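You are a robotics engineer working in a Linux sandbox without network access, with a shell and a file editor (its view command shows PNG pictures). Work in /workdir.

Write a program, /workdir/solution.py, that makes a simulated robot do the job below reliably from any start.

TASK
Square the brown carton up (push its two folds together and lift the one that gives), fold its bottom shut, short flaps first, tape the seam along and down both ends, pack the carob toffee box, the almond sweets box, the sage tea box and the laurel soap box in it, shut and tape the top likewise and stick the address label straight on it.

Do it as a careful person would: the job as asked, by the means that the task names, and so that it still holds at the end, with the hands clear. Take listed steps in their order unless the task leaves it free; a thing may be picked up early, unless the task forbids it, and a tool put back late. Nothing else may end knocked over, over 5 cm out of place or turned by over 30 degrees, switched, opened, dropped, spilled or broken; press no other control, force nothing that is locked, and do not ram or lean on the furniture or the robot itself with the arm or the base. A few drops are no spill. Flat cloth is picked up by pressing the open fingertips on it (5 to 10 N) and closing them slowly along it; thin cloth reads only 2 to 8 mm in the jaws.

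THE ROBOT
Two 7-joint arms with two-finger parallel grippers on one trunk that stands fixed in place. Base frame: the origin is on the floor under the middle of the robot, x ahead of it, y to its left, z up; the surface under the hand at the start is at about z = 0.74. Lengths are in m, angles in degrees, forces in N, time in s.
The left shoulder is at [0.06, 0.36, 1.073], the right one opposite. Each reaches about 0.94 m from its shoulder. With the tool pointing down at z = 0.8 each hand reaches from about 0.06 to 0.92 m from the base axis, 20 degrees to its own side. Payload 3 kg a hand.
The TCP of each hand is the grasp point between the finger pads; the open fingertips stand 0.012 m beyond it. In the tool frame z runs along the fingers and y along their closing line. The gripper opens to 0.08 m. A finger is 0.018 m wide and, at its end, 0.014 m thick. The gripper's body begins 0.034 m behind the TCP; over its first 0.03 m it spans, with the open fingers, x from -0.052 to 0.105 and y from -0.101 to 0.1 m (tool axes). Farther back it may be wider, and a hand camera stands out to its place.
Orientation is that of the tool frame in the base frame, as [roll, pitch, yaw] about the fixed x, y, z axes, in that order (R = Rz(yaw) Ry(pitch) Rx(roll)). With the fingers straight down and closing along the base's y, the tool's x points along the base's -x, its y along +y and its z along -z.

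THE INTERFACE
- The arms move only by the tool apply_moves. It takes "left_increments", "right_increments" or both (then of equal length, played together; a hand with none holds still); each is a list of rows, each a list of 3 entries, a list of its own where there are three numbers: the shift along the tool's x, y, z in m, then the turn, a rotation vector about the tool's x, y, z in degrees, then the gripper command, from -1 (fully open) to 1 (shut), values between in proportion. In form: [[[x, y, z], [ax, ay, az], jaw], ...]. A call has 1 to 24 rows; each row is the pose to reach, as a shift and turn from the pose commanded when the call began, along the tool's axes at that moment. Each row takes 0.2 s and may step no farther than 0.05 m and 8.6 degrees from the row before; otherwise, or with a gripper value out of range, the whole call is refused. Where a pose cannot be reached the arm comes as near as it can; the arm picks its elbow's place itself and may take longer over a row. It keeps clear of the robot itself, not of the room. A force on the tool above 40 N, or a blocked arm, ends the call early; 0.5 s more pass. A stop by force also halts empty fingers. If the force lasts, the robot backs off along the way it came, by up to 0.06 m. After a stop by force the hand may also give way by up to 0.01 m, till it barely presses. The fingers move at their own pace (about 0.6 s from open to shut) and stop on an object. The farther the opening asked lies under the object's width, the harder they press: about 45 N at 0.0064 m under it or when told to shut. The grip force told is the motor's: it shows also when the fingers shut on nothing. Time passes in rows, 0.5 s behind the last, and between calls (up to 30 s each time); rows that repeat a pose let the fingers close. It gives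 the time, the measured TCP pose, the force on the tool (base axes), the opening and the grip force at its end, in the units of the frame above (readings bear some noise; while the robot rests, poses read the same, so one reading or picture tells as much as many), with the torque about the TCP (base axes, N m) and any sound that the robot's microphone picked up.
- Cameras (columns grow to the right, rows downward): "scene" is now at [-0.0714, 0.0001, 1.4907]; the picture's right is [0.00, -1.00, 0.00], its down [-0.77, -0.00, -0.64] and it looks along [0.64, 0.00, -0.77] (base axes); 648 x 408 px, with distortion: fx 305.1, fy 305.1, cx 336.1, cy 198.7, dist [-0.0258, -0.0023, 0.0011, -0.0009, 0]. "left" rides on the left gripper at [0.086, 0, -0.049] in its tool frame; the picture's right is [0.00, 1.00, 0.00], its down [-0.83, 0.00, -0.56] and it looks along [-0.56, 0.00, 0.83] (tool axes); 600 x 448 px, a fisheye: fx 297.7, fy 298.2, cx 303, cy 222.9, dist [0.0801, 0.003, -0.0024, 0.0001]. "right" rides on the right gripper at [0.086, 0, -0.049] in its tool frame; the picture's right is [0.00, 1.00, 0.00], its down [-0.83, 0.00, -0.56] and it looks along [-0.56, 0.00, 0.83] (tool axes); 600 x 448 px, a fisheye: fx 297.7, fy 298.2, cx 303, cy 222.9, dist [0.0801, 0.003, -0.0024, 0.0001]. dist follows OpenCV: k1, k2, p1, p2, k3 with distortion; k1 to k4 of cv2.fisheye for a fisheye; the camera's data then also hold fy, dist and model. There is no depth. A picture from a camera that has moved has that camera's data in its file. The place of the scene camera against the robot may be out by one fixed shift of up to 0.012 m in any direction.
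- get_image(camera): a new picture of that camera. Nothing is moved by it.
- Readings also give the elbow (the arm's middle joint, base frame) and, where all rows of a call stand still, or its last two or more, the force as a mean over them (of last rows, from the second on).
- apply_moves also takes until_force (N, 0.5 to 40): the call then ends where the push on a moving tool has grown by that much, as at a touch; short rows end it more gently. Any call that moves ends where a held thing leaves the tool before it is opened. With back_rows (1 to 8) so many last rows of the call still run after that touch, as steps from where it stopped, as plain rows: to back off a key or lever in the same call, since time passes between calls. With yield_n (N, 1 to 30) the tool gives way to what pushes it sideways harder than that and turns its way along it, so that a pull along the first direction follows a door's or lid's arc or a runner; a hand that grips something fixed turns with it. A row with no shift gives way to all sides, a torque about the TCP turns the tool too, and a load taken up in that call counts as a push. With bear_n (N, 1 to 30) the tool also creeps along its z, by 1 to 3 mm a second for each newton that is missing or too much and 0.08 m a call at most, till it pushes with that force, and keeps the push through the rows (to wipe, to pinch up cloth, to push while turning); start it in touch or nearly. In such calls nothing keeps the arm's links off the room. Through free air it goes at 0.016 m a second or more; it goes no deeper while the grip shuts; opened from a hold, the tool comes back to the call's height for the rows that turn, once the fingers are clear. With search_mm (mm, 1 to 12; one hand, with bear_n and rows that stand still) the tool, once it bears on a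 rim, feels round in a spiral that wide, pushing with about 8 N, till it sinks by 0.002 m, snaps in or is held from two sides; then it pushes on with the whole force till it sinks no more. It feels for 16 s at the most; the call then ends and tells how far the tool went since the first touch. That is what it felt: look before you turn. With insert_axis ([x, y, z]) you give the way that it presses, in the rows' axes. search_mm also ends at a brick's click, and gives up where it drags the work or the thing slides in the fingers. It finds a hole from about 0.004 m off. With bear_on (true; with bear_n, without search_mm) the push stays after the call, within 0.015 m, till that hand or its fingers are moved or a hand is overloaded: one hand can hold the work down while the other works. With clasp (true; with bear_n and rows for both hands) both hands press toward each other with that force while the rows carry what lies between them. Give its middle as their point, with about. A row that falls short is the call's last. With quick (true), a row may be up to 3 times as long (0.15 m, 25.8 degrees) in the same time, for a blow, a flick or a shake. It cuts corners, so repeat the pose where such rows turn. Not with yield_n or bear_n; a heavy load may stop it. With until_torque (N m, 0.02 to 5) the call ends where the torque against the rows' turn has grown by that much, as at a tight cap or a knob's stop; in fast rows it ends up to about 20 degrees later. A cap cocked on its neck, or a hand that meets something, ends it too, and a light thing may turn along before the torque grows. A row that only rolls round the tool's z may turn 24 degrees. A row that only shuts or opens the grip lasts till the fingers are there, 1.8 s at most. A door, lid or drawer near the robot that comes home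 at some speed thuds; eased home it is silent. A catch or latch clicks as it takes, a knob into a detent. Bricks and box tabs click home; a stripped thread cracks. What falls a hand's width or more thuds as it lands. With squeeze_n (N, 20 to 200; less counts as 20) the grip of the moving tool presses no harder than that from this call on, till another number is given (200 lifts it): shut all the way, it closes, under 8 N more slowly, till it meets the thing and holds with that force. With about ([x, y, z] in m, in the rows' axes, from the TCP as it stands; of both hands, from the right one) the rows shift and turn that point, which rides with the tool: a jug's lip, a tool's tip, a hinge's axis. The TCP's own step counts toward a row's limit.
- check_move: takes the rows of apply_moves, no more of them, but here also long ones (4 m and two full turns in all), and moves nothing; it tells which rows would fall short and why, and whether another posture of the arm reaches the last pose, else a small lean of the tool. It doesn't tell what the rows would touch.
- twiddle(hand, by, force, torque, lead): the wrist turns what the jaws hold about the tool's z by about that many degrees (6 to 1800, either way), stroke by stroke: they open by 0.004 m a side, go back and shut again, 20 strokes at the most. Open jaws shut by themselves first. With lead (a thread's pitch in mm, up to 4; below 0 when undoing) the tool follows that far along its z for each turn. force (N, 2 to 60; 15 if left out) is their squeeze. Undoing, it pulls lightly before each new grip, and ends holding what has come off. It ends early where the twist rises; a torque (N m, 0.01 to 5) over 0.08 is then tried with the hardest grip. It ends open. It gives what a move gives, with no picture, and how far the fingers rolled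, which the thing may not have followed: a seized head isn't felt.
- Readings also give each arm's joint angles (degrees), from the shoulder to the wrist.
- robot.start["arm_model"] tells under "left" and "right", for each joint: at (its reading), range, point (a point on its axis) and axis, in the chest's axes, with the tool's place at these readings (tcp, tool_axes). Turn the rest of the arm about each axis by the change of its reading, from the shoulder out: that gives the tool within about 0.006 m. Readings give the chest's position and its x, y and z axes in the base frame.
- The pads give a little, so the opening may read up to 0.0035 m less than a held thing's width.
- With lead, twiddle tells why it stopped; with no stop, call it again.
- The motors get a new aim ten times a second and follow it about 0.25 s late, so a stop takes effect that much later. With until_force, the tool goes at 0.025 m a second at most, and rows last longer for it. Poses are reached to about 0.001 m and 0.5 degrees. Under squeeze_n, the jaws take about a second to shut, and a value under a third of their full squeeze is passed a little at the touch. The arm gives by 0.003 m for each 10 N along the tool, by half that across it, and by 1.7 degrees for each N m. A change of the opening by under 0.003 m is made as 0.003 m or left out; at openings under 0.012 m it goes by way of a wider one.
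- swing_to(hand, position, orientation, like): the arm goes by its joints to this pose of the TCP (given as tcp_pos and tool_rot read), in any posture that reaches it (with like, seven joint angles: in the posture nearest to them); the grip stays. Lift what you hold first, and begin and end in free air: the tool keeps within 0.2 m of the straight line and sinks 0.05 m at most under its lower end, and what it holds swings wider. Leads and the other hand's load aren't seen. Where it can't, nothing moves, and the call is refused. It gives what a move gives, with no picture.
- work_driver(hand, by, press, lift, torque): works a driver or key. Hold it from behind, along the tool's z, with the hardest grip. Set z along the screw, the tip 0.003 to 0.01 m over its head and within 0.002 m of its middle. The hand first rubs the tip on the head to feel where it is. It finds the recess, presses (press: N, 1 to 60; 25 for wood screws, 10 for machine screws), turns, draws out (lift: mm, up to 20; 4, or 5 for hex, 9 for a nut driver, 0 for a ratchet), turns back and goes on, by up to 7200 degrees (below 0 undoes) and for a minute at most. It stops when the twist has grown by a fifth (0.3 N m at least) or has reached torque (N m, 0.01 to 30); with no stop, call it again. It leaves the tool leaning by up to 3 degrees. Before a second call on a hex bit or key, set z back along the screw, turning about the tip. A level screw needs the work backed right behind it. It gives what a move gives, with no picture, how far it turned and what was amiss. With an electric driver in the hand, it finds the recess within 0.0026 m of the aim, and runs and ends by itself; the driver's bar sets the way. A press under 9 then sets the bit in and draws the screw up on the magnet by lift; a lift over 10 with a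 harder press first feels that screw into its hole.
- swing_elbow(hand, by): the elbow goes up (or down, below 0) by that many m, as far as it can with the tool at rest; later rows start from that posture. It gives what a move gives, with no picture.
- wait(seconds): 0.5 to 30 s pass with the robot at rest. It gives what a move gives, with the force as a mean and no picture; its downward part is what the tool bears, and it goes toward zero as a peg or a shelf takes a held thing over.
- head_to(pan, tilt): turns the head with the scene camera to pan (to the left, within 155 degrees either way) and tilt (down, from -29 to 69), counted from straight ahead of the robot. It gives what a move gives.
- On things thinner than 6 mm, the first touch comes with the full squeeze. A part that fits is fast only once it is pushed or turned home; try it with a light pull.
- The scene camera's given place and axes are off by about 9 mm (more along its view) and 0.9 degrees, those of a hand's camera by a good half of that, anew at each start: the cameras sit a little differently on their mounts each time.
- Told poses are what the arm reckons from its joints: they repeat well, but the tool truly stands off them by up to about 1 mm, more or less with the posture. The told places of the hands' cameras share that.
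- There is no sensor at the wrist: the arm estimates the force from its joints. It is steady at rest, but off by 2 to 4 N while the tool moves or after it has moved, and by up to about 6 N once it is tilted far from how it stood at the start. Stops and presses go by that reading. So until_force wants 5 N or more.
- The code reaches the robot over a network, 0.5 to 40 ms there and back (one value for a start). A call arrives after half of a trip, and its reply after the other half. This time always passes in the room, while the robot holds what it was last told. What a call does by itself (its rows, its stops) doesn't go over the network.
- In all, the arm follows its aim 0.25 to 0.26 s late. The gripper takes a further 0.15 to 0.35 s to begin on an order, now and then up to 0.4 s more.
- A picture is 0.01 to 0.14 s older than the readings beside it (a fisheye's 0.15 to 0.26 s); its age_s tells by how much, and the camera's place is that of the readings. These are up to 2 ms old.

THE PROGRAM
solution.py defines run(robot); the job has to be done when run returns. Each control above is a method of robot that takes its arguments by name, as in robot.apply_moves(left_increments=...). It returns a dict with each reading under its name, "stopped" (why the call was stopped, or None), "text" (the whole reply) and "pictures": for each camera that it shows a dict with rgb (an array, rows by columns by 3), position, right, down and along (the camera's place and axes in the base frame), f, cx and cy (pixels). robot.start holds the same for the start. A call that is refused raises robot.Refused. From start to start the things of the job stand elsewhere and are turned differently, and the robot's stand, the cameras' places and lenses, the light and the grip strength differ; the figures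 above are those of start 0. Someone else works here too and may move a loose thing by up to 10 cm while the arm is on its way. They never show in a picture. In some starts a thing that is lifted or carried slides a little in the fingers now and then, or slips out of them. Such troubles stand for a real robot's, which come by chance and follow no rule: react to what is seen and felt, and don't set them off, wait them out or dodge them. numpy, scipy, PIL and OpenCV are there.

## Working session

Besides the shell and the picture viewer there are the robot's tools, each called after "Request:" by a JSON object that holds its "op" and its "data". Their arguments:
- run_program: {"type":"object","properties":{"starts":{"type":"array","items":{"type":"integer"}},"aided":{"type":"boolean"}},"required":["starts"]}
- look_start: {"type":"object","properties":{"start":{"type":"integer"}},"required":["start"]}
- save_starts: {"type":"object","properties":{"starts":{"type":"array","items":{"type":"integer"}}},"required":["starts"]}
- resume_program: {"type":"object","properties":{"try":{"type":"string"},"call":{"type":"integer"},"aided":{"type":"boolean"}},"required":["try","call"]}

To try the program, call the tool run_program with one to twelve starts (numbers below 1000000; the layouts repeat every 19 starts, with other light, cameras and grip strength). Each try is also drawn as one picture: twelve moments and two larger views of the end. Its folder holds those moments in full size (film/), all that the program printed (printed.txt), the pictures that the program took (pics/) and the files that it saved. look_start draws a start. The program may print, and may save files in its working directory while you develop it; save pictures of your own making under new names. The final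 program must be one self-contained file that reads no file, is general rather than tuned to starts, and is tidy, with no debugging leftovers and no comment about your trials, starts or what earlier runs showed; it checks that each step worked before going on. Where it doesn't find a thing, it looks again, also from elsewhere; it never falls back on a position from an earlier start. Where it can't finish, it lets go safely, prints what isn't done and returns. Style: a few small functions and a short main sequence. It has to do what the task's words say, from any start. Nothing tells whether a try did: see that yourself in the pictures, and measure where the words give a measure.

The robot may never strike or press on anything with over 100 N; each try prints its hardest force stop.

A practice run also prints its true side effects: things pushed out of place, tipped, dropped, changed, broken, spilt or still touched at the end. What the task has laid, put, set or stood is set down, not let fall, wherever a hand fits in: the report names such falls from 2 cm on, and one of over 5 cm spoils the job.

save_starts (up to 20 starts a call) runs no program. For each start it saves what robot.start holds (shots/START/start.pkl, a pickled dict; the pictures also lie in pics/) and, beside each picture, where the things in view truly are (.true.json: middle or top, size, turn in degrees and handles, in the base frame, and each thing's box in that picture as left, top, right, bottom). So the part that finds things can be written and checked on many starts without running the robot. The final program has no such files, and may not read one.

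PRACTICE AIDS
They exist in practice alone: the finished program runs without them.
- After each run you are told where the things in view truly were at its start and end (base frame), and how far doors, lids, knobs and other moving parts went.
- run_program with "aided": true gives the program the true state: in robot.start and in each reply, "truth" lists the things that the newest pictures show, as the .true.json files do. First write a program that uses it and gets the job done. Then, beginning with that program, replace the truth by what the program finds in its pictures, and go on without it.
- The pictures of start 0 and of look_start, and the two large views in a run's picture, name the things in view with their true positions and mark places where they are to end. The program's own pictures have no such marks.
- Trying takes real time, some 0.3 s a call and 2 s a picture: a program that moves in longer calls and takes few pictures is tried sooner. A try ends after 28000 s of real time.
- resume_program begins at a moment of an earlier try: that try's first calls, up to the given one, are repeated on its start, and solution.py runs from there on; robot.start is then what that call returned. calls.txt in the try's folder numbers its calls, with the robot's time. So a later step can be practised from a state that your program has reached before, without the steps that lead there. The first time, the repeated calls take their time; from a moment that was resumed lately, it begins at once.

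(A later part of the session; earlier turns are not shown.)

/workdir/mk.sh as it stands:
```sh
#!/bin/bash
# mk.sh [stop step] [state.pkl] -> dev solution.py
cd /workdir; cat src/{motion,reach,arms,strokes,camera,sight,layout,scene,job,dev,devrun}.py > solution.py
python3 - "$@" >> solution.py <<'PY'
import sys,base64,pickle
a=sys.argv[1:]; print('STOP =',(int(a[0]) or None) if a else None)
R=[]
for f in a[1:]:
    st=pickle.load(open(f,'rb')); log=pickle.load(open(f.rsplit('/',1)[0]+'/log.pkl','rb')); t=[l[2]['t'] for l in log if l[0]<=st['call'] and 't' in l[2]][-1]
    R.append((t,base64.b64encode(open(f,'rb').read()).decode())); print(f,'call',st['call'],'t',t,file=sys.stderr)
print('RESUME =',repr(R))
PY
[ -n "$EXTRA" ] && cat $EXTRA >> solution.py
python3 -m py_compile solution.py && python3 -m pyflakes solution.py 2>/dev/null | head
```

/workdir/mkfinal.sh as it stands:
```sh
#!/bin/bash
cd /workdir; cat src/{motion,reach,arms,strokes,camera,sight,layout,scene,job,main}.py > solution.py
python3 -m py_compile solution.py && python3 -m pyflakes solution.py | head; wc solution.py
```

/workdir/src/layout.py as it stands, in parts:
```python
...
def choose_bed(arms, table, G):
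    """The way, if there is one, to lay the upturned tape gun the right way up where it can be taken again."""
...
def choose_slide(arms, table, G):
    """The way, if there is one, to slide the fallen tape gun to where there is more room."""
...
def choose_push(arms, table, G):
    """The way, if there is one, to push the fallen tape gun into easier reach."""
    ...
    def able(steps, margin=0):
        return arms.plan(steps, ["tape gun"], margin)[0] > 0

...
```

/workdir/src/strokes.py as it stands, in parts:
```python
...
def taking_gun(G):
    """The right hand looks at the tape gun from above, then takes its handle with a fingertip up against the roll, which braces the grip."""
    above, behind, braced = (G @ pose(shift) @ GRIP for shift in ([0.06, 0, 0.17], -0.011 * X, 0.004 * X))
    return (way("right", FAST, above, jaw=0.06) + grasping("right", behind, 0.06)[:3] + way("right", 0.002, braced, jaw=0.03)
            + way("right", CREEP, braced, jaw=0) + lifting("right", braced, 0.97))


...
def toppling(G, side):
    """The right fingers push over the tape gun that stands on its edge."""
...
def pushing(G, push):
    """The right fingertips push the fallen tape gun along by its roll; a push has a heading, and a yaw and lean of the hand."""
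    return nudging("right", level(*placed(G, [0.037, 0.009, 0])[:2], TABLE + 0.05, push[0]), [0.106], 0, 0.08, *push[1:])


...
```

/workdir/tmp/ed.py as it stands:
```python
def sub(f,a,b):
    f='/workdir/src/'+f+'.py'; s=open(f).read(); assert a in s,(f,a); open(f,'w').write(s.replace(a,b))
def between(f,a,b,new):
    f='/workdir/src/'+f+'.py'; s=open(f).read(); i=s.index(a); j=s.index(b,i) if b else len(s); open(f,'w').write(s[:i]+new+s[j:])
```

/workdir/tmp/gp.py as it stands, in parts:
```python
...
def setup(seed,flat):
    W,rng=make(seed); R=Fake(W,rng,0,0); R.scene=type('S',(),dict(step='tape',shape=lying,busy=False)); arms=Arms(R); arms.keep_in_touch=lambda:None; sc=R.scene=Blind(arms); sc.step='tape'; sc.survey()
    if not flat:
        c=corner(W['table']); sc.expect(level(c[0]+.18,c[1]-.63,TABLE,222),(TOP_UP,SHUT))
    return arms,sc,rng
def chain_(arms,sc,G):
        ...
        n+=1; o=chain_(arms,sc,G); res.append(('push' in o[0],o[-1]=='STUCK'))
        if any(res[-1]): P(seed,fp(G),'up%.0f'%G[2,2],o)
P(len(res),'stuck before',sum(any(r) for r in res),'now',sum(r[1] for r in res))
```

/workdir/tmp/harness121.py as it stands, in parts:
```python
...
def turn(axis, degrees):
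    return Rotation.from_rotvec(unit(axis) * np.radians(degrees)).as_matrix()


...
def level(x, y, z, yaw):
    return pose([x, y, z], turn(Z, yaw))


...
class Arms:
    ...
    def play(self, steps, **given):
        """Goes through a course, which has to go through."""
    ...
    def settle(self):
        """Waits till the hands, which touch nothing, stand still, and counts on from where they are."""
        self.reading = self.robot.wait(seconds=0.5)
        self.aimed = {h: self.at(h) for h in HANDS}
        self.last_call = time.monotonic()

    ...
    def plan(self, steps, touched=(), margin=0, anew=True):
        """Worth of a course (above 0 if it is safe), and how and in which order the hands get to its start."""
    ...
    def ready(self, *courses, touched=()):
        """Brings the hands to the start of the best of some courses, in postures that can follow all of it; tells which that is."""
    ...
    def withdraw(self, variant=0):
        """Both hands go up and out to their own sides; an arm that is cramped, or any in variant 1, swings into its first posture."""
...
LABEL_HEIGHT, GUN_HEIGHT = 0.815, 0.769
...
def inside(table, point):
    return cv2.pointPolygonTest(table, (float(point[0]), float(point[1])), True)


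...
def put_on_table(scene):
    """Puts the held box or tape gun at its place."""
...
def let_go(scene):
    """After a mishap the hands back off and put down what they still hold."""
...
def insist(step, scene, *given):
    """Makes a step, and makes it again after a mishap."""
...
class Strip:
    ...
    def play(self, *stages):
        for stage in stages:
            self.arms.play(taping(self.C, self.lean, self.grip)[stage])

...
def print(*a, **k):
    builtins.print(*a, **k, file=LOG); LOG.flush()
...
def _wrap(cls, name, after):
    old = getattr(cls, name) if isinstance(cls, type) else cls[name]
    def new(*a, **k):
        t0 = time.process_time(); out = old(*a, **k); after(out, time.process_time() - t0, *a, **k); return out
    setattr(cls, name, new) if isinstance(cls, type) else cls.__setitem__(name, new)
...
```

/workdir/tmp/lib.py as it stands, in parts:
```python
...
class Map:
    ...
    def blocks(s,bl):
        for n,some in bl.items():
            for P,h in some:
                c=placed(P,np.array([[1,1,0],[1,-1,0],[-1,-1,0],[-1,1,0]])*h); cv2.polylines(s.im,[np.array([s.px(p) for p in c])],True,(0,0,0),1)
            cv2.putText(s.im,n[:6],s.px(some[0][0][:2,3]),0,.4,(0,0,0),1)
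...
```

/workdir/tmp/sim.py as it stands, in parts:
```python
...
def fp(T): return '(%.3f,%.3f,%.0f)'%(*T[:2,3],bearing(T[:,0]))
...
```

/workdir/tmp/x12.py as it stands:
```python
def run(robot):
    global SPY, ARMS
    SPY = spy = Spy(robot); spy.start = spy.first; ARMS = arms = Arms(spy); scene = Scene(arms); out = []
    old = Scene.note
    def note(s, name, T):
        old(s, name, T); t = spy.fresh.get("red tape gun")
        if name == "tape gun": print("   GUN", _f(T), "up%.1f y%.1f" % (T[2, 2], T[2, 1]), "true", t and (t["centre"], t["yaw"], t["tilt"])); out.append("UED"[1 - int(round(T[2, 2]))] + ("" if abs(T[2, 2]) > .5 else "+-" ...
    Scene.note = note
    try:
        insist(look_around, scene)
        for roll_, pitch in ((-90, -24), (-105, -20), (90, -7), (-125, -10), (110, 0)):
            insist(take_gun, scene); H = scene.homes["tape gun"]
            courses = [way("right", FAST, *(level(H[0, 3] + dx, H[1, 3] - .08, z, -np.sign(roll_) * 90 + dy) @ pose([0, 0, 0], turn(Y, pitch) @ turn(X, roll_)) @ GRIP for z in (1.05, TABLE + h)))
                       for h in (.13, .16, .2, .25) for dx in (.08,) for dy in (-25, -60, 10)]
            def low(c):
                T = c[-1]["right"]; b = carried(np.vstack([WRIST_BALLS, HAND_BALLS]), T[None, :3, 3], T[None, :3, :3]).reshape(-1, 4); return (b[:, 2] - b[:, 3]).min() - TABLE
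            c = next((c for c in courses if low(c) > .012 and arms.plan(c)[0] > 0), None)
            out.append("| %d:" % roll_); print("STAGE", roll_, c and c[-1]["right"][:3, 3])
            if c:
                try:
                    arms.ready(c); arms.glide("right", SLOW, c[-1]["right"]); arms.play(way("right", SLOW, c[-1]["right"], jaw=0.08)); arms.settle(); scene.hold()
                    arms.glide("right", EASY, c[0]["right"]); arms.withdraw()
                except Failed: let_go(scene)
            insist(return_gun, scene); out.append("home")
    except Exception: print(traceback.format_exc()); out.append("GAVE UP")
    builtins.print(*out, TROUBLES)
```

```bash
cd /workdir; export OMP_NUM_THREADS=1; python3 - <<'EOF'
s=open('tmp/x12.py').read()
s=s.replace("((-90, -24), (-105, -20), (90, -7), (-125, -10), (110, 0)):","((-90, -24),) * int(scene.places['tape gun'][0, 3] < .52):")
s=s.replace("    try:\n        insist(look_around","    _wrap(globals(), 'choose_remedy', lambda r, *a: r and (out.append(r.func.__name__), print('REMEDY', r.func.__name__, r.keywords.get('push'))))\n    try:\n        insist(look_around")
s=s.replace("    except Exception: print(trace","""        for spot, heading in ((level(.67, -.72, GUN_HEIGHT, 78), -25), (level(.39, -.52, GUN_HEIGHT, -35), 195)):
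            if inside(scene.table, spot[:2, 3] + .08 * turn(Z, heading)[:2, 0]) < .07: continue
            insist(take_gun, scene); H = scene.homes["tape gun"]; scene.homes["tape gun"] = spot; out.append("| spot%d:" % heading); print("STAGE spot", heading)
            try:
                put_on_table(scene); G = scene.places["tape gun"]; cs = [pushing(G, (heading, yaw, lean)) for yaw in (0, 90, 180, 270) for lean in (30,)]
                arms.play(cs[arms.ready(*cs, touched=["tape gun"])]); arms.settle(); arms.blocks.pop("tape gun"); arms.withdraw()
            except Failed: scene.homes["tape gun"] = H; let_go(scene)
            scene.homes["tape gun"] = H; insist(return_gun, scene); out.append("home")
    except Exception: print(trace""")
open('tmp/x13.py','w').write(s)
EOF
EXTRA=tmp/x13.py ./mk.sh 0
```

```text
(no output)
```

Request:
{"op": "run_program", "data": {"starts": [3,9,7], "aided": true}}

```text
start 3: the program ran to its end; ended at 573 s after 345 calls; force stops 0; side effects: none; picture: runs/127_start3/film.png
truly, at the start (base frame, m): brown carton middle [0.405, -0.175, 0.742], turned -90.0 degrees; carob toffee box middle [0.282, -0.033, 0.756], turned -5.0 degrees; brown carton inside top [0.365, -0.175, 0.818], turned -90.0 degrees; almond sweets box middle [0.29, 0.152, 0.758], turned -76.0 degrees; sage tea box middle [0.442, 0.012, 0.76], turned -52.0 degrees; laurel soap box middle [0.468, 0.212, 0.755], turned -92.0 degrees; address label middle [0.535, 0.08, 0.815], turned -90.0 degrees; brown carton back wall middle [0.405, -0.325, 0.751], turned to 178.0 degrees (shut 90.0, open 0.0); brown carton back top flap middle [0.489, -0.325, 0.751], turned to 0.0 degrees (shut 90.0, open 0.0); brown carton back bottom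 flap middle [0.321, -0.325, 0.751], turned to 0.0 degrees (shut 90.0, open 0.0); label feeder middle [0.561, 0.08, 0.777], turned -90.0 degrees; brown carton front top flap middle [0.489, -0.175, 0.742], turned to 0.0 degrees (shut 90.0, open 0.0); brown carton left wall middle [0.405, -0.15, 0.748], turned to 2.0 degrees (shut 90.0, open 0.0); brown carton left top flap middle [0.485, -0.15, 0.748], turned to 0.0 degrees (shut 90.0, open 0.0); brown carton front bottom flap middle [0.321, -0.175, 0.742], turned to 0.0 degrees (shut 90.0, open 0.0); brown carton left bottom flap middle [0.325, -0.15, 0.748], turned to 0.0 degrees (shut 90.0, open 0.0)
truly, at the end (base frame, m): brown carton middle [0.384, -0.154, 0.742], turned -88.0 degrees; carob toffee box middle [0.282, -0.032, 0.756], turned -3.0 degrees; brown carton inside top [0.345, -0.156, 0.818], turned -88.0 degrees; almond sweets box middle [0.29, 0.152, 0.758], turned -76.0 degrees; sage tea box middle [0.442, 0.012, 0.76], turned -52.0 degrees; laurel soap box middle [0.468, 0.212, 0.755], turned -92.0 degrees; address label middle [0.535, 0.08, 0.815], turned -90.0 degrees
truly, parts that move: brown carton back wall turns from 90 (shut) to 0 (open) degrees: 178 at the start, 178 to 178 on the way, 178 at the end; brown carton back top flap turns from 90 (shut) to 0 (open) degrees: 0 at the start, 0 to 0.4 on the way, 0.4 at the end; brown carton back bottom flap turns from 90 (shut) to 0 (open) degrees: 0 at the start, 0 to 0.3 on the way, 0.3 at the end; brown carton front top flap turns from 90 (shut) to 0 (open) degrees: 0 at the start, 0 to 0.4 on the way, 0.4 at the end; brown carton left wall turns from 90 (shut) to 0 (open) degrees: 2 at the start, 2 to 2 on the way, 2 at the end; brown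 carton left top flap turns from 90 (shut) to 0 (open) degrees: 0 at the start, -0.1 to 0 on the way, -0.1 at the end; brown carton front bottom flap turns from 90 (shut) to 0 (open) degrees: 0 at the start, 0 to 0.3 on the way, 0.3 at the end; brown carton left bottom flap turns from 90 (shut) to 0 (open) degrees: 0 at the start, -0.2 to 0 on the way, -0.2 at the end
U U U | -90: D D D sliding D D D D righting D U U U U home U | spot-25: U U U U U U U U U U U U U U U U U U U U U GAVE UP ['a move was stopped (stopped in row 15 (right hand): the held', 'a move was stopped (stopped in row 16 (right hand): the held', 'the arms find no way to their next place', 'the arms find no way to their next place', 'the arms find no way to their next place', 'the arms find no way to their next place', 'the arms find no way to their next place', 'the arms find no way to their next place', 'the arms find no way to their next place']

start 9: the program ran to its end; ended at 349 s after 207 calls; force stops 0; side effects: none; picture: runs/127_start9/film.png
truly, at the start (base frame, m): brown carton middle [0.385, -0.112, 0.742], turned -72.0 degrees; carob toffee box middle [0.375, 0.104, 0.756], turned 130.0 degrees; brown carton inside top [0.348, -0.124, 0.818], turned -72.0 degrees; almond sweets box middle [0.346, 0.261, 0.758], turned -72.0 degrees; sage tea box middle [0.552, 0.095, 0.76], turned 80.0 degrees; laurel soap box middle [0.452, 0.247, 0.755], turned 108.0 degrees; address label middle [0.586, 0.231, 0.815], turned -101.0 degrees; leaflet middle [0.817, -0.207, 0.873], turned -88.0 degrees; label feeder middle [0.612, 0.226, 0.777], turned -101.0 degrees; brown carton back top flap middle [0.512, -0.227, 0.751], turned to 0.0 degrees (shut 90.0, open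 0.0); red tape gun middle [0.498, -0.414, 0.769], turned 27.0 degrees; brown carton back wall middle [0.433, -0.254, 0.751], turned to 178.0 degrees (shut 90.0, open 0.0); brown carton front top flap middle [0.465, -0.085, 0.742], turned to 0.0 degrees (shut 90.0, open 0.0); brown carton left top flap middle [0.453, -0.063, 0.748], turned to 0.0 degrees (shut 90.0, open 0.0); brown carton left wall middle [0.377, -0.088, 0.748], turned to 2.0 degrees (shut 90.0, open 0.0); brown carton back bottom flap middle [0.353, -0.28, 0.751], turned to 0.0 degrees (shut 90.0, open 0.0)
truly, at the end (base frame, m): brown carton middle [0.409, -0.12, 0.745], turned -80.0 degrees; carob toffee box middle [0.375, 0.104, 0.756], turned 130.0 degrees; brown carton inside top [0.37, -0.129, 0.822], turned -80.0 degrees; almond sweets box middle [0.346, 0.261, 0.758], turned -72.0 degrees; sage tea box middle [0.552, 0.095, 0.76], turned 80.0 degrees; laurel soap box middle [0.452, 0.247, 0.755], turned 108.0 degrees; address label middle [0.586, 0.231, 0.815], turned -101.0 degrees; red tape gun middle [0.502, -0.413, 0.77], turned 28.0 degrees; brown carton right wall middle [0.438, -0.293, 0.742], turned to 2.0 degrees (shut 90.0, open 0.0); brown carton back wall middle [0.433, -0.268, 0.749], turned to 178.0 degrees (shut 90.0, open 0.0); brown carton back top flap middle [0.516, -0.254, 0.749], turned to 0.4 degrees (shut 90.0, open 0.0); brown carton right bottom flap middle [0.359, -0.306, 0.742], turned to 0.3 degrees (shut 90.0, open 0.0); brown carton back bottom flap middle [0.351, -0.282, 0.749], turned to 0.0 degrees (shut 90.0, open 0.0); brown carton front top flap middle [0.491, -0.106, 0.745], turned to 0.1 degrees (shut 90.0, open 0.0); brown carton front bottom flap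 middle [0.326, -0.134, 0.745], turned to -0.0 degrees (shut 90.0, open 0.0); brown carton left wall middle [0.404, -0.096, 0.753], turned to 2.0 degrees (shut 90.0, open 0.0)
truly, parts that move: brown carton back top flap turns from 90 (shut) to 0 (open) degrees: 0 at the start, -0.4 to 0.4 on the way, 0.4 at the end; brown carton back wall turns from 90 (shut) to 0 (open) degrees: 178 at the start, 178 to 178 on the way, 178 at the end; brown carton front top flap turns from 90 (shut) to 0 (open) degrees: 0 at the start, 0 to 0.1 on the way, 0.1 at the end; brown carton left top flap turns from 90 (shut) to 0 (open) degrees: 0 at the start, -0.6 to 0 on the way, -0.6 at the end; brown carton left wall turns from 90 (shut) to 0 (open) degrees: 2 at the start, 2 to 2 on the way, 2 at the end; brown carton back bottom flap turns from 90 (shut) to 0 (open) degrees: 0 at the start, 0 to 0 on the way, 0 at the end; brown carton left bottom flap turns from 90 (shut) to 0 (open) degrees: 0 at the start, 0 to 0.4 on the way, 0.4 at the end; brown carton front bottom flap turns from 90 (shut) to 0 (open) degrees: 0 at the start, 0 to 0 on the way, -0 at the end
U U U | -90: D D D sliding D D D righting D U U U U home U | spot-25: U U U U U home []

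start 7: the program ran to its end; ended at 162 s after 115 calls; force stops 0; side effects: none; picture: runs/127_start7/film.png
truly, at the start (base frame, m): brown carton middle [0.586, -0.197, 0.742], turned 177.0 degrees; carob toffee box middle [0.38, 0.117, 0.756], turned -91.0 degrees; brown carton inside top [0.588, -0.158, 0.818], turned 177.0 degrees; almond sweets box middle [0.371, 0.218, 0.758], turned -93.0 degrees; sage tea box middle [0.556, 0.21, 0.76], turned 173.0 degrees; laurel soap box middle [0.469, 0.004, 0.755], turned -49.0 degrees; address label middle [0.635, 0.08, 0.815], turned -90.0 degrees; brown carton front top flap middle [0.582, -0.281, 0.742], turned to 0.0 degrees (shut 90.0, open 0.0); brown carton back top flap middle [0.432, -0.273, 0.751], turned to 0.0 degrees (shut 90.0, open 0.0); brown carton left top flap middle [0.607, -0.278, 0.748], turned to 0.0 degrees (shut 90.0, open 0.0); brown carton left wall middle [0.611, -0.199, 0.748], turned to 2.0 degrees (shut 90.0, open 0.0); brown carton back wall middle [0.436, -0.189, 0.751], turned to 178.0 degrees (shut 90.0, open 0.0); brown carton right wall middle [0.411, -0.188, 0.744], turned to 2.0 degrees (shut 90.0, open 0.0); label feeder middle [0.661, 0.08, 0.777], turned -90.0 degrees; brown carton left bottom flap middle [0.615, -0.119, 0.748], turned to 0.0 degrees (shut 90.0, open 0.0); brown carton front bottom flap middle [0.591, -0.114, 0.742], turned to 0.0 degrees (shut 90.0, open 0.0)
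truly, at the end (base frame, m): brown carton middle [0.586, -0.197, 0.742], turned 177.0 degrees; carob toffee box middle [0.38, 0.117, 0.756], turned -91.0 degrees; brown carton inside top [0.588, -0.158, 0.818], turned 177.0 degrees; almond sweets box middle [0.371, 0.218, 0.758], turned -93.0 degrees; sage tea box middle [0.556, 0.21, 0.76], turned 173.0 degrees; laurel soap box middle [0.469, 0.004, 0.755], turned -49.0 degrees; address label middle [0.635, 0.08, 0.815], turned -90.0 degrees; red tape gun middle [0.547, -0.553, 0.769], turned 11.0 degrees; brown carton front top flap middle [0.582, -0.281, 0.742], turned to 0.0 degrees (shut 90.0, open 0.0); brown carton left top flap middle [0.607, -0.278, 0.748], turned to 0.0 degrees (shut 90.0, open 0.0); brown carton back top flap middle [0.432, -0.273, 0.751], turned to 0.0 degrees (shut 90.0, open 0.0); brown carton right top flap middle [0.407, -0.268, 0.744], turned to -0.0 degrees (shut 90.0, open 0.0); brown carton left wall middle [0.611, -0.199, 0.748], turned to 2.0 degrees (shut 90.0, open 0.0); brown carton back wall middle [0.436, -0.189, 0.751], turned to 178.0 degrees (shut 90.0, open 0.0)
truly, parts that move: brown carton front top flap turns from 90 (shut) to 0 (open) degrees: 0 at the start, 0 to 0 on the way, 0 at the end; brown carton back top flap turns from 90 (shut) to 0 (open) degrees: 0 at the start, 0 to 0 on the way, 0 at the end; brown carton left top flap turns from 90 (shut) to 0 (open) degrees: 0 at the start, 0 to 0 on the way, 0 at the end; brown carton left wall turns from 90 (shut) to 0 (open) degrees: 2 at the start, 2 to 2 on the way, 2 at the end; brown carton back wall turns from 90 (shut) to 0 (open) degrees: 178 at the start, 178 to 178 on the way, 178 at the end; brown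 carton right wall turns from 90 (shut) to 0 (open) degrees: 2 at the start, 2 to 2 on the way, 2 at the end; brown carton left bottom flap turns from 90 (shut) to 0 (open) degrees: 0 at the start, 0 to 0 on the way, 0 at the end; brown carton front bottom flap turns from 90 (shut) to 0 (open) degrees: 0 at the start, 0 to 0 on the way, 0 at the end
U U U | spot-25: U U U U U home []
```

```bash
cd /workdir; cp tmp/final_120.py solution.py; for d in $(ls -dt runs/*/ | head -3); do echo $d; grep -E "STAGE|GUN|FAILED|Error|REMEDY" $d/log.txt | grep -E -A2 "STAGE|REMEDY|FAILED|Error" | grep -v "^--" | cut -c1-110 | head -22; done
```

```text
runs/127_start3/
STAGE -90 [ 0.4945 -0.6454  0.8758]
   GUN (0.451,-0.369,-24) up-1.0 y0.0 true ([0.447, -0.37, 0.776], -24.0, 177)
   GUN (0.450,-0.369,-24) up-1.0 y0.0 true ([0.447, -0.37, 0.776], -24.0, 177)
REMEDY sliding None
   GUN (0.447,-0.371,-26) up-1.0 y0.0 true ([0.447, -0.37, 0.776], -24.0, 177)
  FAILED a move was stopped (stopped in row 15 (right hand): the held thing left the tool; the commanded pose 
   GUN (0.509,-0.618,17) up-1.0 y0.0 true ([0.515, -0.621, 0.767], 21.0, 176)
   GUN (0.511,-0.617,16) up-1.0 y0.0 true ([0.515, -0.621, 0.767], 21.0, 176)
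REMEDY righting None
   GUN (0.512,-0.621,20) up-1.0 y0.0 true ([0.515, -0.621, 0.767], 21.0, 176)
   GUN (0.507,-0.742,41) up1.0 y0.0 true ([0.508, -0.744, 0.769], 41.0, 0)
STAGE spot -25
  FAILED a move was stopped (stopped in row 16 (right hand): the held thing left the tool; the commanded pose 
   GUN (0.716,-0.710,115) up1.0 y0.0 true None
   GUN (0.717,-0.714,115) up1.0 y0.0 true ([0.719, -0.716, 0.769], 115.0, 0)
  FAILED the arms find no way to their next place return_gun:2076 take_gun:2045 at_thing:1658 approach:1639 re
   GUN (0.716,-0.710,115) up1.0 y0.0 true None
   GUN (0.717,-0.713,115) up1.0 y0.0 true ([0.719, -0.716, 0.769], 115.0, 0)
  FAILED the arms find no way to their next place return_gun:2076 take_gun:2045 at_thing:1658 approach:1639 re
   GUN (0.716,-0.710,115) up1.0 y0.0 true None
   GUN (0.717,-0.714,115) up1.0 y0.0 true ([0.719, -0.716, 0.769], 115.0, 0)
  FAILED the arms find no way to their next place return_gun:2076 take_gun:2045 at_thing:1658 approach:1639 re
runs/127_start9/
STAGE -90 [ 0.5508 -0.5067  0.8758]
   GUN (0.440,-0.448,5) up-1.0 y0.0 true ([0.436, -0.444, 0.767], 7.0, 176)
   GUN (0.435,-0.445,7) up-1.0 y0.0 true ([0.436, -0.443, 0.767], 7.0, 176)
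REMEDY sliding None
   GUN (0.431,-0.437,6) up-1.0 y0.0 true ([0.433, -0.435, 0.767], 6.0, 176)
   GUN (0.547,-0.653,35) up-1.0 y0.0 true ([0.55, -0.65, 0.767], 35.0, 176)
REMEDY righting None
   GUN (0.549,-0.652,35) up-1.0 y0.0 true ([0.55, -0.65, 0.767], 35.0, 176)
   GUN (0.549,-0.643,120) up1.0 y0.0 true ([0.549, -0.641, 0.769], 120.0, 0)
STAGE spot -25
   GUN (0.669,-0.718,78) up1.0 y0.0 true ([0.668, -0.716, 0.769], 77.0, 0)
   GUN (0.735,-0.760,64) up1.0 y0.0 true None
runs/127_start7/
STAGE spot -25
   GUN (0.669,-0.717,78) up1.0 y0.0 true ([0.67, -0.717, 0.769], 77.0, 0)
   GUN (0.720,-0.740,62) up1.0 y0.0 true None
```

```bash
cd /workdir; export OMP_NUM_THREADS=1; sed -n '/STAGE spot -25/,$p' runs/127_start3/log.txt | sed -n '/0.717,-0.714,115) up/,$p' | head -16 | cut -c1-260; cat > tmp/gp2.py <<'EOF'
exec(open('/workdir/tmp/gp.py').read().split("if A[0]=='0':\n    for seed,G")[0])
arms,sc,_=setup(3,True); G=level(.717,-.713,GUN_HEIGHT,115); P(fp(sc.places['leaflet']),chain_(arms,sc,G),arms.plan(taking_gun(G),['tape gun'])[0])
EOF
python3 tmp/gp2.py
```

```text
   GUN (0.717,-0.714,115) up1.0 y0.0 true ([0.719, -0.716, 0.769], 115.0, 0)
#175 288s apply R[0.679 -0.615 1.137] F[-1.4 -0.2 -2.1] w60 
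#176 294s swing R[0.651 -0.641 1.137] F[-1.3 0.1 -1.0] w60 
#177 295s apply R[0.718 -0.674 0.943] F[-0.7 0.6 -0.8] w60 
  enter right True dq [-1  0  1  0  0  0  0] [ -32   21    7   79    1   84 -140]
#178 296s wait L[0.480 0.510 1.160] F[-0.9 0.4 -0.5] w80 R[0.718 -0.674 0.943] F[-0.4 -1.4 -1.4] w60 
  ready 0 / 1 2.88 r2l0 0s
#179 pic right 
  note tape g (0.718,-0.716,115) err[-1 0] 0.5
   GUN (0.718,-0.716,115) up1.0 y0.0 true ([0.719, -0.716, 0.769], 115.0, 0)
  NOT POISED ['-15.18 r0l0']
#180 298s apply L[0.480 0.510 1.160] F[-1.0 0.4 -0.5] w80 
#181 301s apply R[0.480 -0.510 1.138] F[-0.7 0.6 -0.5] w60 bt0.4 bw178.0 rt-0.0
  WITHDRAW ['-15.18 r0l0', '-0.36 r2l0'] [0.0, 0.95, 0.98]
#182 303s apply L[0.499 0.411 1.180] F[0.0 0.0 0.3] w80 bt0.4 bw178.0 rt-0.0
#183 304s swing L[0.500 0.411 1.181] F[-0.2 0.3 -1.1] w80 bt0.4 bw178.0 rt-0.0
(0.712,-0.247,-1) ['take'] 3.0691291633904347
```

```bash
cd /workdir; export OMP_NUM_THREADS=1; cat > tmp/e4.py <<'EOF'
exec(open('tmp/ed.py').read())
between('layout','''    if G[2, 2] > 0.5:
        return None if able(taking_gun''',None,'''    handy_distance = 0.34 < np.hypot(*(G[:2, 3] - arms.links["right"].points[1, :2])) < 0.72
    if not handy_distance and (push := choose_push(arms, table, G)):
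        return push
    if G[2, 2] > 0.5:
        return None if able(taking_gun(G), -0.15) else choose_slide(arms, table, G)
    if G[2, 2] < -0.5:
        return choose_bed(arms, table, G) or choose_slide(arms, table, G)
    return next((partial(toppling, side=side) for side in (1, -1) if able(toppling(G, side))), None)
''')
EOF
python3 tmp/e4.py; sed -i 's/t0<80/t0<45/; s/if any(res\[-1\]): P/if res[-1][1] or len(o)>2: P/' tmp/gp.py; python3 tmp/gp.py 1 > tmp/gp1.out 2>&1 & python3 tmp/gp.py 0; wait; cat tmp/gp1.out; python3 tmp/gp2.py
sed -i "s/ \* int(scene.places\['tape gun'\]\[0, 3\] < .52):/[:0]:/; s/level(.67, -.72, GUN_HEIGHT, 78)/level(.665, -.70, GUN_HEIGHT, 110)/; s/level(.39, -.52, GUN_HEIGHT, -35), 195/level(.37, -.55, GUN_HEIGHT, -70), 175/" tmp/x13.py; grep -n "for roll_\|for spot" tmp/x13.py; EXTRA=tmp/x13.py ./mk.sh 0
```

```text
3 ['pushing(280, 0, 30)2s', 'pushing(280, 0, 30)2s', 'pushing(300, 180, 0)0s', 'toppling0s']
9 ['pushing(0, 180, 30)0s', 'take']
7 ['pushing(140, 180, 30)0s', 'take']
6 (0.740,-0.879,-116) up-1 ['pushing(60, 270, 30)2s', 'STUCK']
8 (0.778,-0.733,88) up1 ['pushing(160, 180, 30)0s', 'pushing(160, 180, 30)0s', 'take']
45 stuck before 5 now 1
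1 (0.736,-0.825,-167) up1 ['pushing(140, 180, 30)0s', 'pushing(140, 180, 30)0s', 'take']
1 (0.869,-0.757,-70) up-1 ['STUCK']
44 stuck before 5 now 1
(0.712,-0.247,-1) ['pushing(160, 90, 30)0s', 'take'] 3.0691291633904347
13:        for roll_, pitch in ((-90, -24),)[:0]:
27:        for spot, heading in ((level(.665, -.70, GUN_HEIGHT, 110), -25), (level(.37, -.55, GUN_HEIGHT, -70), 175)):
```

Request:
{"op": "run_program", "data": {"starts": [2,4], "aided": true}}

```text
start 2: the program ran to its end; ended at 180 s after 122 calls; force stops 0; side effects: none; picture: runs/128_start2/film.png
truly, at the start (base frame, m): brown carton middle [0.405, -0.175, 0.742], turned -90.0 degrees; carob toffee box middle [0.333, -0.025, 0.756], turned -179.0 degrees; brown carton inside top [0.365, -0.175, 0.818], turned -90.0 degrees; almond sweets box middle [0.368, 0.108, 0.758], turned 166.0 degrees; sage tea box middle [0.503, -0.034, 0.76], turned -175.0 degrees; laurel soap box middle [0.39, 0.211, 0.755], turned 57.0 degrees; address label middle [0.535, 0.08, 0.815], turned -90.0 degrees; brown carton back top flap middle [0.489, -0.325, 0.751], turned to 0.0 degrees (shut 90.0, open 0.0); brown carton back wall middle [0.405, -0.325, 0.751], turned to 178.0 degrees (shut 90.0, open 0.0); red tape gun middle [0.444, -0.556, 0.769], turned 10.0 degrees; label feeder middle [0.561, 0.08, 0.777], turned -90.0 degrees; brown carton back bottom flap middle [0.321, -0.325, 0.751], turned to 0.0 degrees (shut 90.0, open 0.0); brown carton front top flap middle [0.489, -0.175, 0.742], turned to 0.0 degrees (shut 90.0, open 0.0); brown carton left top flap middle [0.485, -0.15, 0.748], turned to 0.0 degrees (shut 90.0, open 0.0); brown carton left wall middle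 [0.405, -0.15, 0.748], turned to 2.0 degrees (shut 90.0, open 0.0); leaflet middle [0.809, -0.25, 0.873], turned -90.0 degrees
truly, at the end (base frame, m): brown carton middle [0.405, -0.175, 0.742], turned -90.0 degrees; carob toffee box middle [0.333, -0.025, 0.756], turned -179.0 degrees; brown carton inside top [0.365, -0.175, 0.818], turned -90.0 degrees; almond sweets box middle [0.368, 0.108, 0.758], turned 166.0 degrees; sage tea box middle [0.503, -0.034, 0.76], turned -175.0 degrees; laurel soap box middle [0.39, 0.211, 0.755], turned 57.0 degrees; address label middle [0.535, 0.08, 0.815], turned -90.0 degrees; red tape gun middle [0.449, -0.557, 0.769], turned 10.0 degrees; brown carton right wall middle [0.405, -0.35, 0.744], turned to 2.0 degrees (shut 90.0, open 0.0); brown carton right top flap middle [0.485, -0.35, 0.744], turned to -0.0 degrees (shut 90.0, open 0.0); brown carton right bottom flap middle [0.325, -0.35, 0.744], turned to -0.0 degrees (shut 90.0, open 0.0); brown carton back wall middle [0.405, -0.325, 0.751], turned to 178.0 degrees (shut 90.0, open 0.0); brown carton back top flap middle [0.489, -0.325, 0.751], turned to 0.0 degrees (shut 90.0, open 0.0); brown carton back bottom flap middle [0.321, -0.325, 0.751], turned to 0.0 degrees (shut 90.0, open 0.0); brown carton front top flap middle [0.489, -0.175, 0.742], turned to 0.0 degrees (shut 90.0, open 0.0); brown carton front bottom flap middle [0.321, -0.175, 0.742], turned to 0.0 degrees (shut 90.0, open 0.0)
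truly, parts that move: brown carton back top flap turns from 90 (shut) to 0 (open) degrees: 0 at the start, 0 to 0 on the way, 0 at the end; brown carton back wall turns from 90 (shut) to 0 (open) degrees: 178 at the start, 178 to 178 on the way, 178 at the end; brown carton back bottom flap turns from 90 (shut) to 0 (open) degrees: 0 at the start, 0 to 0 on the way, 0 at the end; brown carton front top flap turns from 90 (shut) to 0 (open) degrees: 0 at the start, 0 to 0 on the way, 0 at the end; brown carton left top flap turns from 90 (shut) to 0 (open) degrees: 0 at the start, 0 to 0 on the way, 0 at the end; brown carton left wall turns from 90 (shut) to 0 (open) degrees: 2 at the start, 2 to 2 on the way, 2 at the end; brown carton front bottom flap turns from 90 (shut) to 0 (open) degrees: 0 at the start, 0 to 0 on the way, 0 at the end; brown carton left bottom flap turns from 90 (shut) to 0 (open) degrees: 0 at the start, 0 to 0 on the way, 0 at the end
U U U | spot-25: U U U pushing U U U U U home []

start 4: the program ran to its end; ended at 176 s after 122 calls; force stops 0; side effects: none; picture: runs/128_start4/film.png
truly, at the start (base frame, m): brown carton middle [0.405, -0.125, 0.742], turned -90.0 degrees; carob toffee box middle [0.296, 0.278, 0.756], turned 166.0 degrees; brown carton inside top [0.365, -0.125, 0.818], turned -90.0 degrees; almond sweets box middle [0.301, 0.123, 0.758], turned -172.0 degrees; sage tea box middle [0.426, 0.055, 0.76], turned -107.0 degrees; laurel soap box middle [0.419, 0.171, 0.755], turned 22.0 degrees; address label middle [0.535, 0.13, 0.815], turned -90.0 degrees; brown carton back top flap middle [0.489, -0.275, 0.751], turned to 0.0 degrees (shut 90.0, open 0.0); brown carton front top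 flap middle [0.489, -0.125, 0.742], turned to 0.0 degrees (shut 90.0, open 0.0); brown carton back wall middle [0.405, -0.275, 0.751], turned to 178.0 degrees (shut 90.0, open 0.0); brown carton left top flap middle [0.485, -0.1, 0.748], turned to 0.0 degrees (shut 90.0, open 0.0); brown carton left wall middle [0.405, -0.1, 0.748], turned to 2.0 degrees (shut 90.0, open 0.0); leaflet middle [0.809, -0.2, 0.873], turned -90.0 degrees; brown carton back bottom flap middle [0.321, -0.275, 0.751], turned to 0.0 degrees (shut 90.0, open 0.0); label feeder middle [0.561, 0.13, 0.777], turned -90.0 degrees; brown carton front bottom flap middle [0.321, -0.125, 0.742], turned to 0.0 degrees (shut 90.0, open 0.0)
truly, at the end (base frame, m): brown carton middle [0.405, -0.125, 0.742], turned -90.0 degrees; carob toffee box middle [0.296, 0.278, 0.756], turned 166.0 degrees; brown carton inside top [0.365, -0.125, 0.818], turned -90.0 degrees; almond sweets box middle [0.301, 0.123, 0.758], turned -172.0 degrees; sage tea box middle [0.426, 0.055, 0.76], turned -107.0 degrees; laurel soap box middle [0.419, 0.171, 0.755], turned 22.0 degrees; address label middle [0.535, 0.13, 0.815], turned -90.0 degrees; red tape gun middle [0.449, -0.504, 0.769], turned 11.0 degrees; brown carton right wall middle [0.405, -0.3, 0.744], turned to 2.0 degrees (shut 90.0, open 0.0); brown carton right top flap middle [0.485, -0.3, 0.744], turned to -0.0 degrees (shut 90.0, open 0.0); brown carton right bottom flap middle [0.325, -0.3, 0.744], turned to -0.0 degrees (shut 90.0, open 0.0); brown carton back wall middle [0.405, -0.275, 0.751], turned to 178.0 degrees (shut 90.0, open 0.0); brown carton back top flap middle [0.489, -0.275, 0.751], turned to 0.0 degrees (shut 90.0, open 0.0); brown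 carton back bottom flap middle [0.321, -0.275, 0.751], turned to 0.0 degrees (shut 90.0, open 0.0); brown carton front top flap middle [0.489, -0.125, 0.742], turned to 0.0 degrees (shut 90.0, open 0.0); brown carton front bottom flap middle [0.321, -0.125, 0.742], turned to 0.0 degrees (shut 90.0, open 0.0)
truly, parts that move: brown carton back top flap turns from 90 (shut) to 0 (open) degrees: 0 at the start, 0 to 0 on the way, 0 at the end; brown carton front top flap turns from 90 (shut) to 0 (open) degrees: 0 at the start, 0 to 0 on the way, 0 at the end; brown carton back wall turns from 90 (shut) to 0 (open) degrees: 178 at the start, 178 to 178 on the way, 178 at the end; brown carton left top flap turns from 90 (shut) to 0 (open) degrees: 0 at the start, 0 to 0 on the way, 0 at the end; brown carton left wall turns from 90 (shut) to 0 (open) degrees: 2 at the start, 2 to 2 on the way, 2 at the end; brown carton back bottom flap turns from 90 (shut) to 0 (open) degrees: 0 at the start, 0 to 0 on the way, 0 at the end; brown carton front bottom flap turns from 90 (shut) to 0 (open) degrees: 0 at the start, 0 to 0 on the way, 0 at the end; brown carton left bottom flap turns from 90 (shut) to 0 (open) degrees: 0 at the start, 0 to 0 on the way, 0 at the end
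U U U | spot-25: U U U pushing U U U U U home []
```

```bash
cd /workdir; cp tmp/final_120.py solution.py; for d in $(ls -dt runs/*/ | head -2); do echo $d; grep -E "STAGE|GUN|FAILED|Error|REMEDY" $d/log.txt | grep -E -A2 "REMEDY|FAILED|Error" | grep -v "^--" | cut -c1-110 | head -12; done
```

```text
runs/128_start2/
REMEDY pushing (160, 180, 30)
   GUN (0.733,-0.748,105) up1.0 y0.0 true ([0.729, -0.744, 0.769], 107.0, 0)
   GUN (0.661,-0.721,110) up1.0 y0.0 true ([0.656, -0.716, 0.769], 112.0, 0)
runs/128_start4/
REMEDY pushing (160, 180, 30)
   GUN (0.729,-0.748,104) up1.0 y0.0 true ([0.725, -0.743, 0.769], 106.0, 0)
   GUN (0.657,-0.721,109) up1.0 y0.0 true ([0.653, -0.716, 0.769], 111.0, 0)
```

```bash
cd /workdir; ./mkfinal.sh 2>&1 | tail -1; python3 - <<'EOF'
import ast,builtins,re
src=open('/workdir/solution.py').read(); t=ast.parse(src)
defs={n.name for n in ast.walk(t) if isinstance(n,(ast.FunctionDef,ast.ClassDef))}
stores={n.id for n in ast.walk(t) if isinstance(n,ast.Name) and isinstance(n.ctx,ast.Store)}|{a.arg for n in ast.walk(t) if isinstance(n,ast.arguments) for a in n.args+n.kwonlyargs+[x for x in (n.vararg,n.kwarg) if x]}|{(a.asname or a.name) for n in ast.walk(t) if isinstance(n,(ast.Import,ast.ImportFrom)) for a in n.names}|{n.name for n in ast.walk(t) if isinstance(n,ast.ExceptHandler)}
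loads={n.id for n in ast.walk(t) if isinstance(n,ast.Name) and isinstance(n.ctx,ast.Load)}; attrs={n.attr for n in ast.walk(t) if isinstance(n,ast.Attribute)}
print('undefined',loads-defs-stores-set(dir(builtins)),'unused',(defs|stores)-loads-attrs,'comments',[l for l in src.splitlines() if '#' in l],'leftovers',re.findall(r'truth|pickle|open\(|imread|imwrite',src))
top=[n.name for n in t.body if isinstance(n,(ast.FunctionDef,ast.ClassDef))]+[x.id for n in t.body if isinstance(n,ast.Assign) for tg in n.targets for x in ast.walk(tg) if isinstance(x,ast.Name)]
print('dups',{x for x in top if top.count(x)>1})
import solution
EOF
cp solution.py tmp/final_129.py; rm -rf tmp/src_129; cp -r src tmp/src_129; diff tmp/final_120.py solution.py | grep -c '^[<>]'
```

```text
  2160  14129 109649 solution.py
undefined set() unused {'value', None, 'run', '__init__', '_'} comments [] leftovers []
dups set()
25
```

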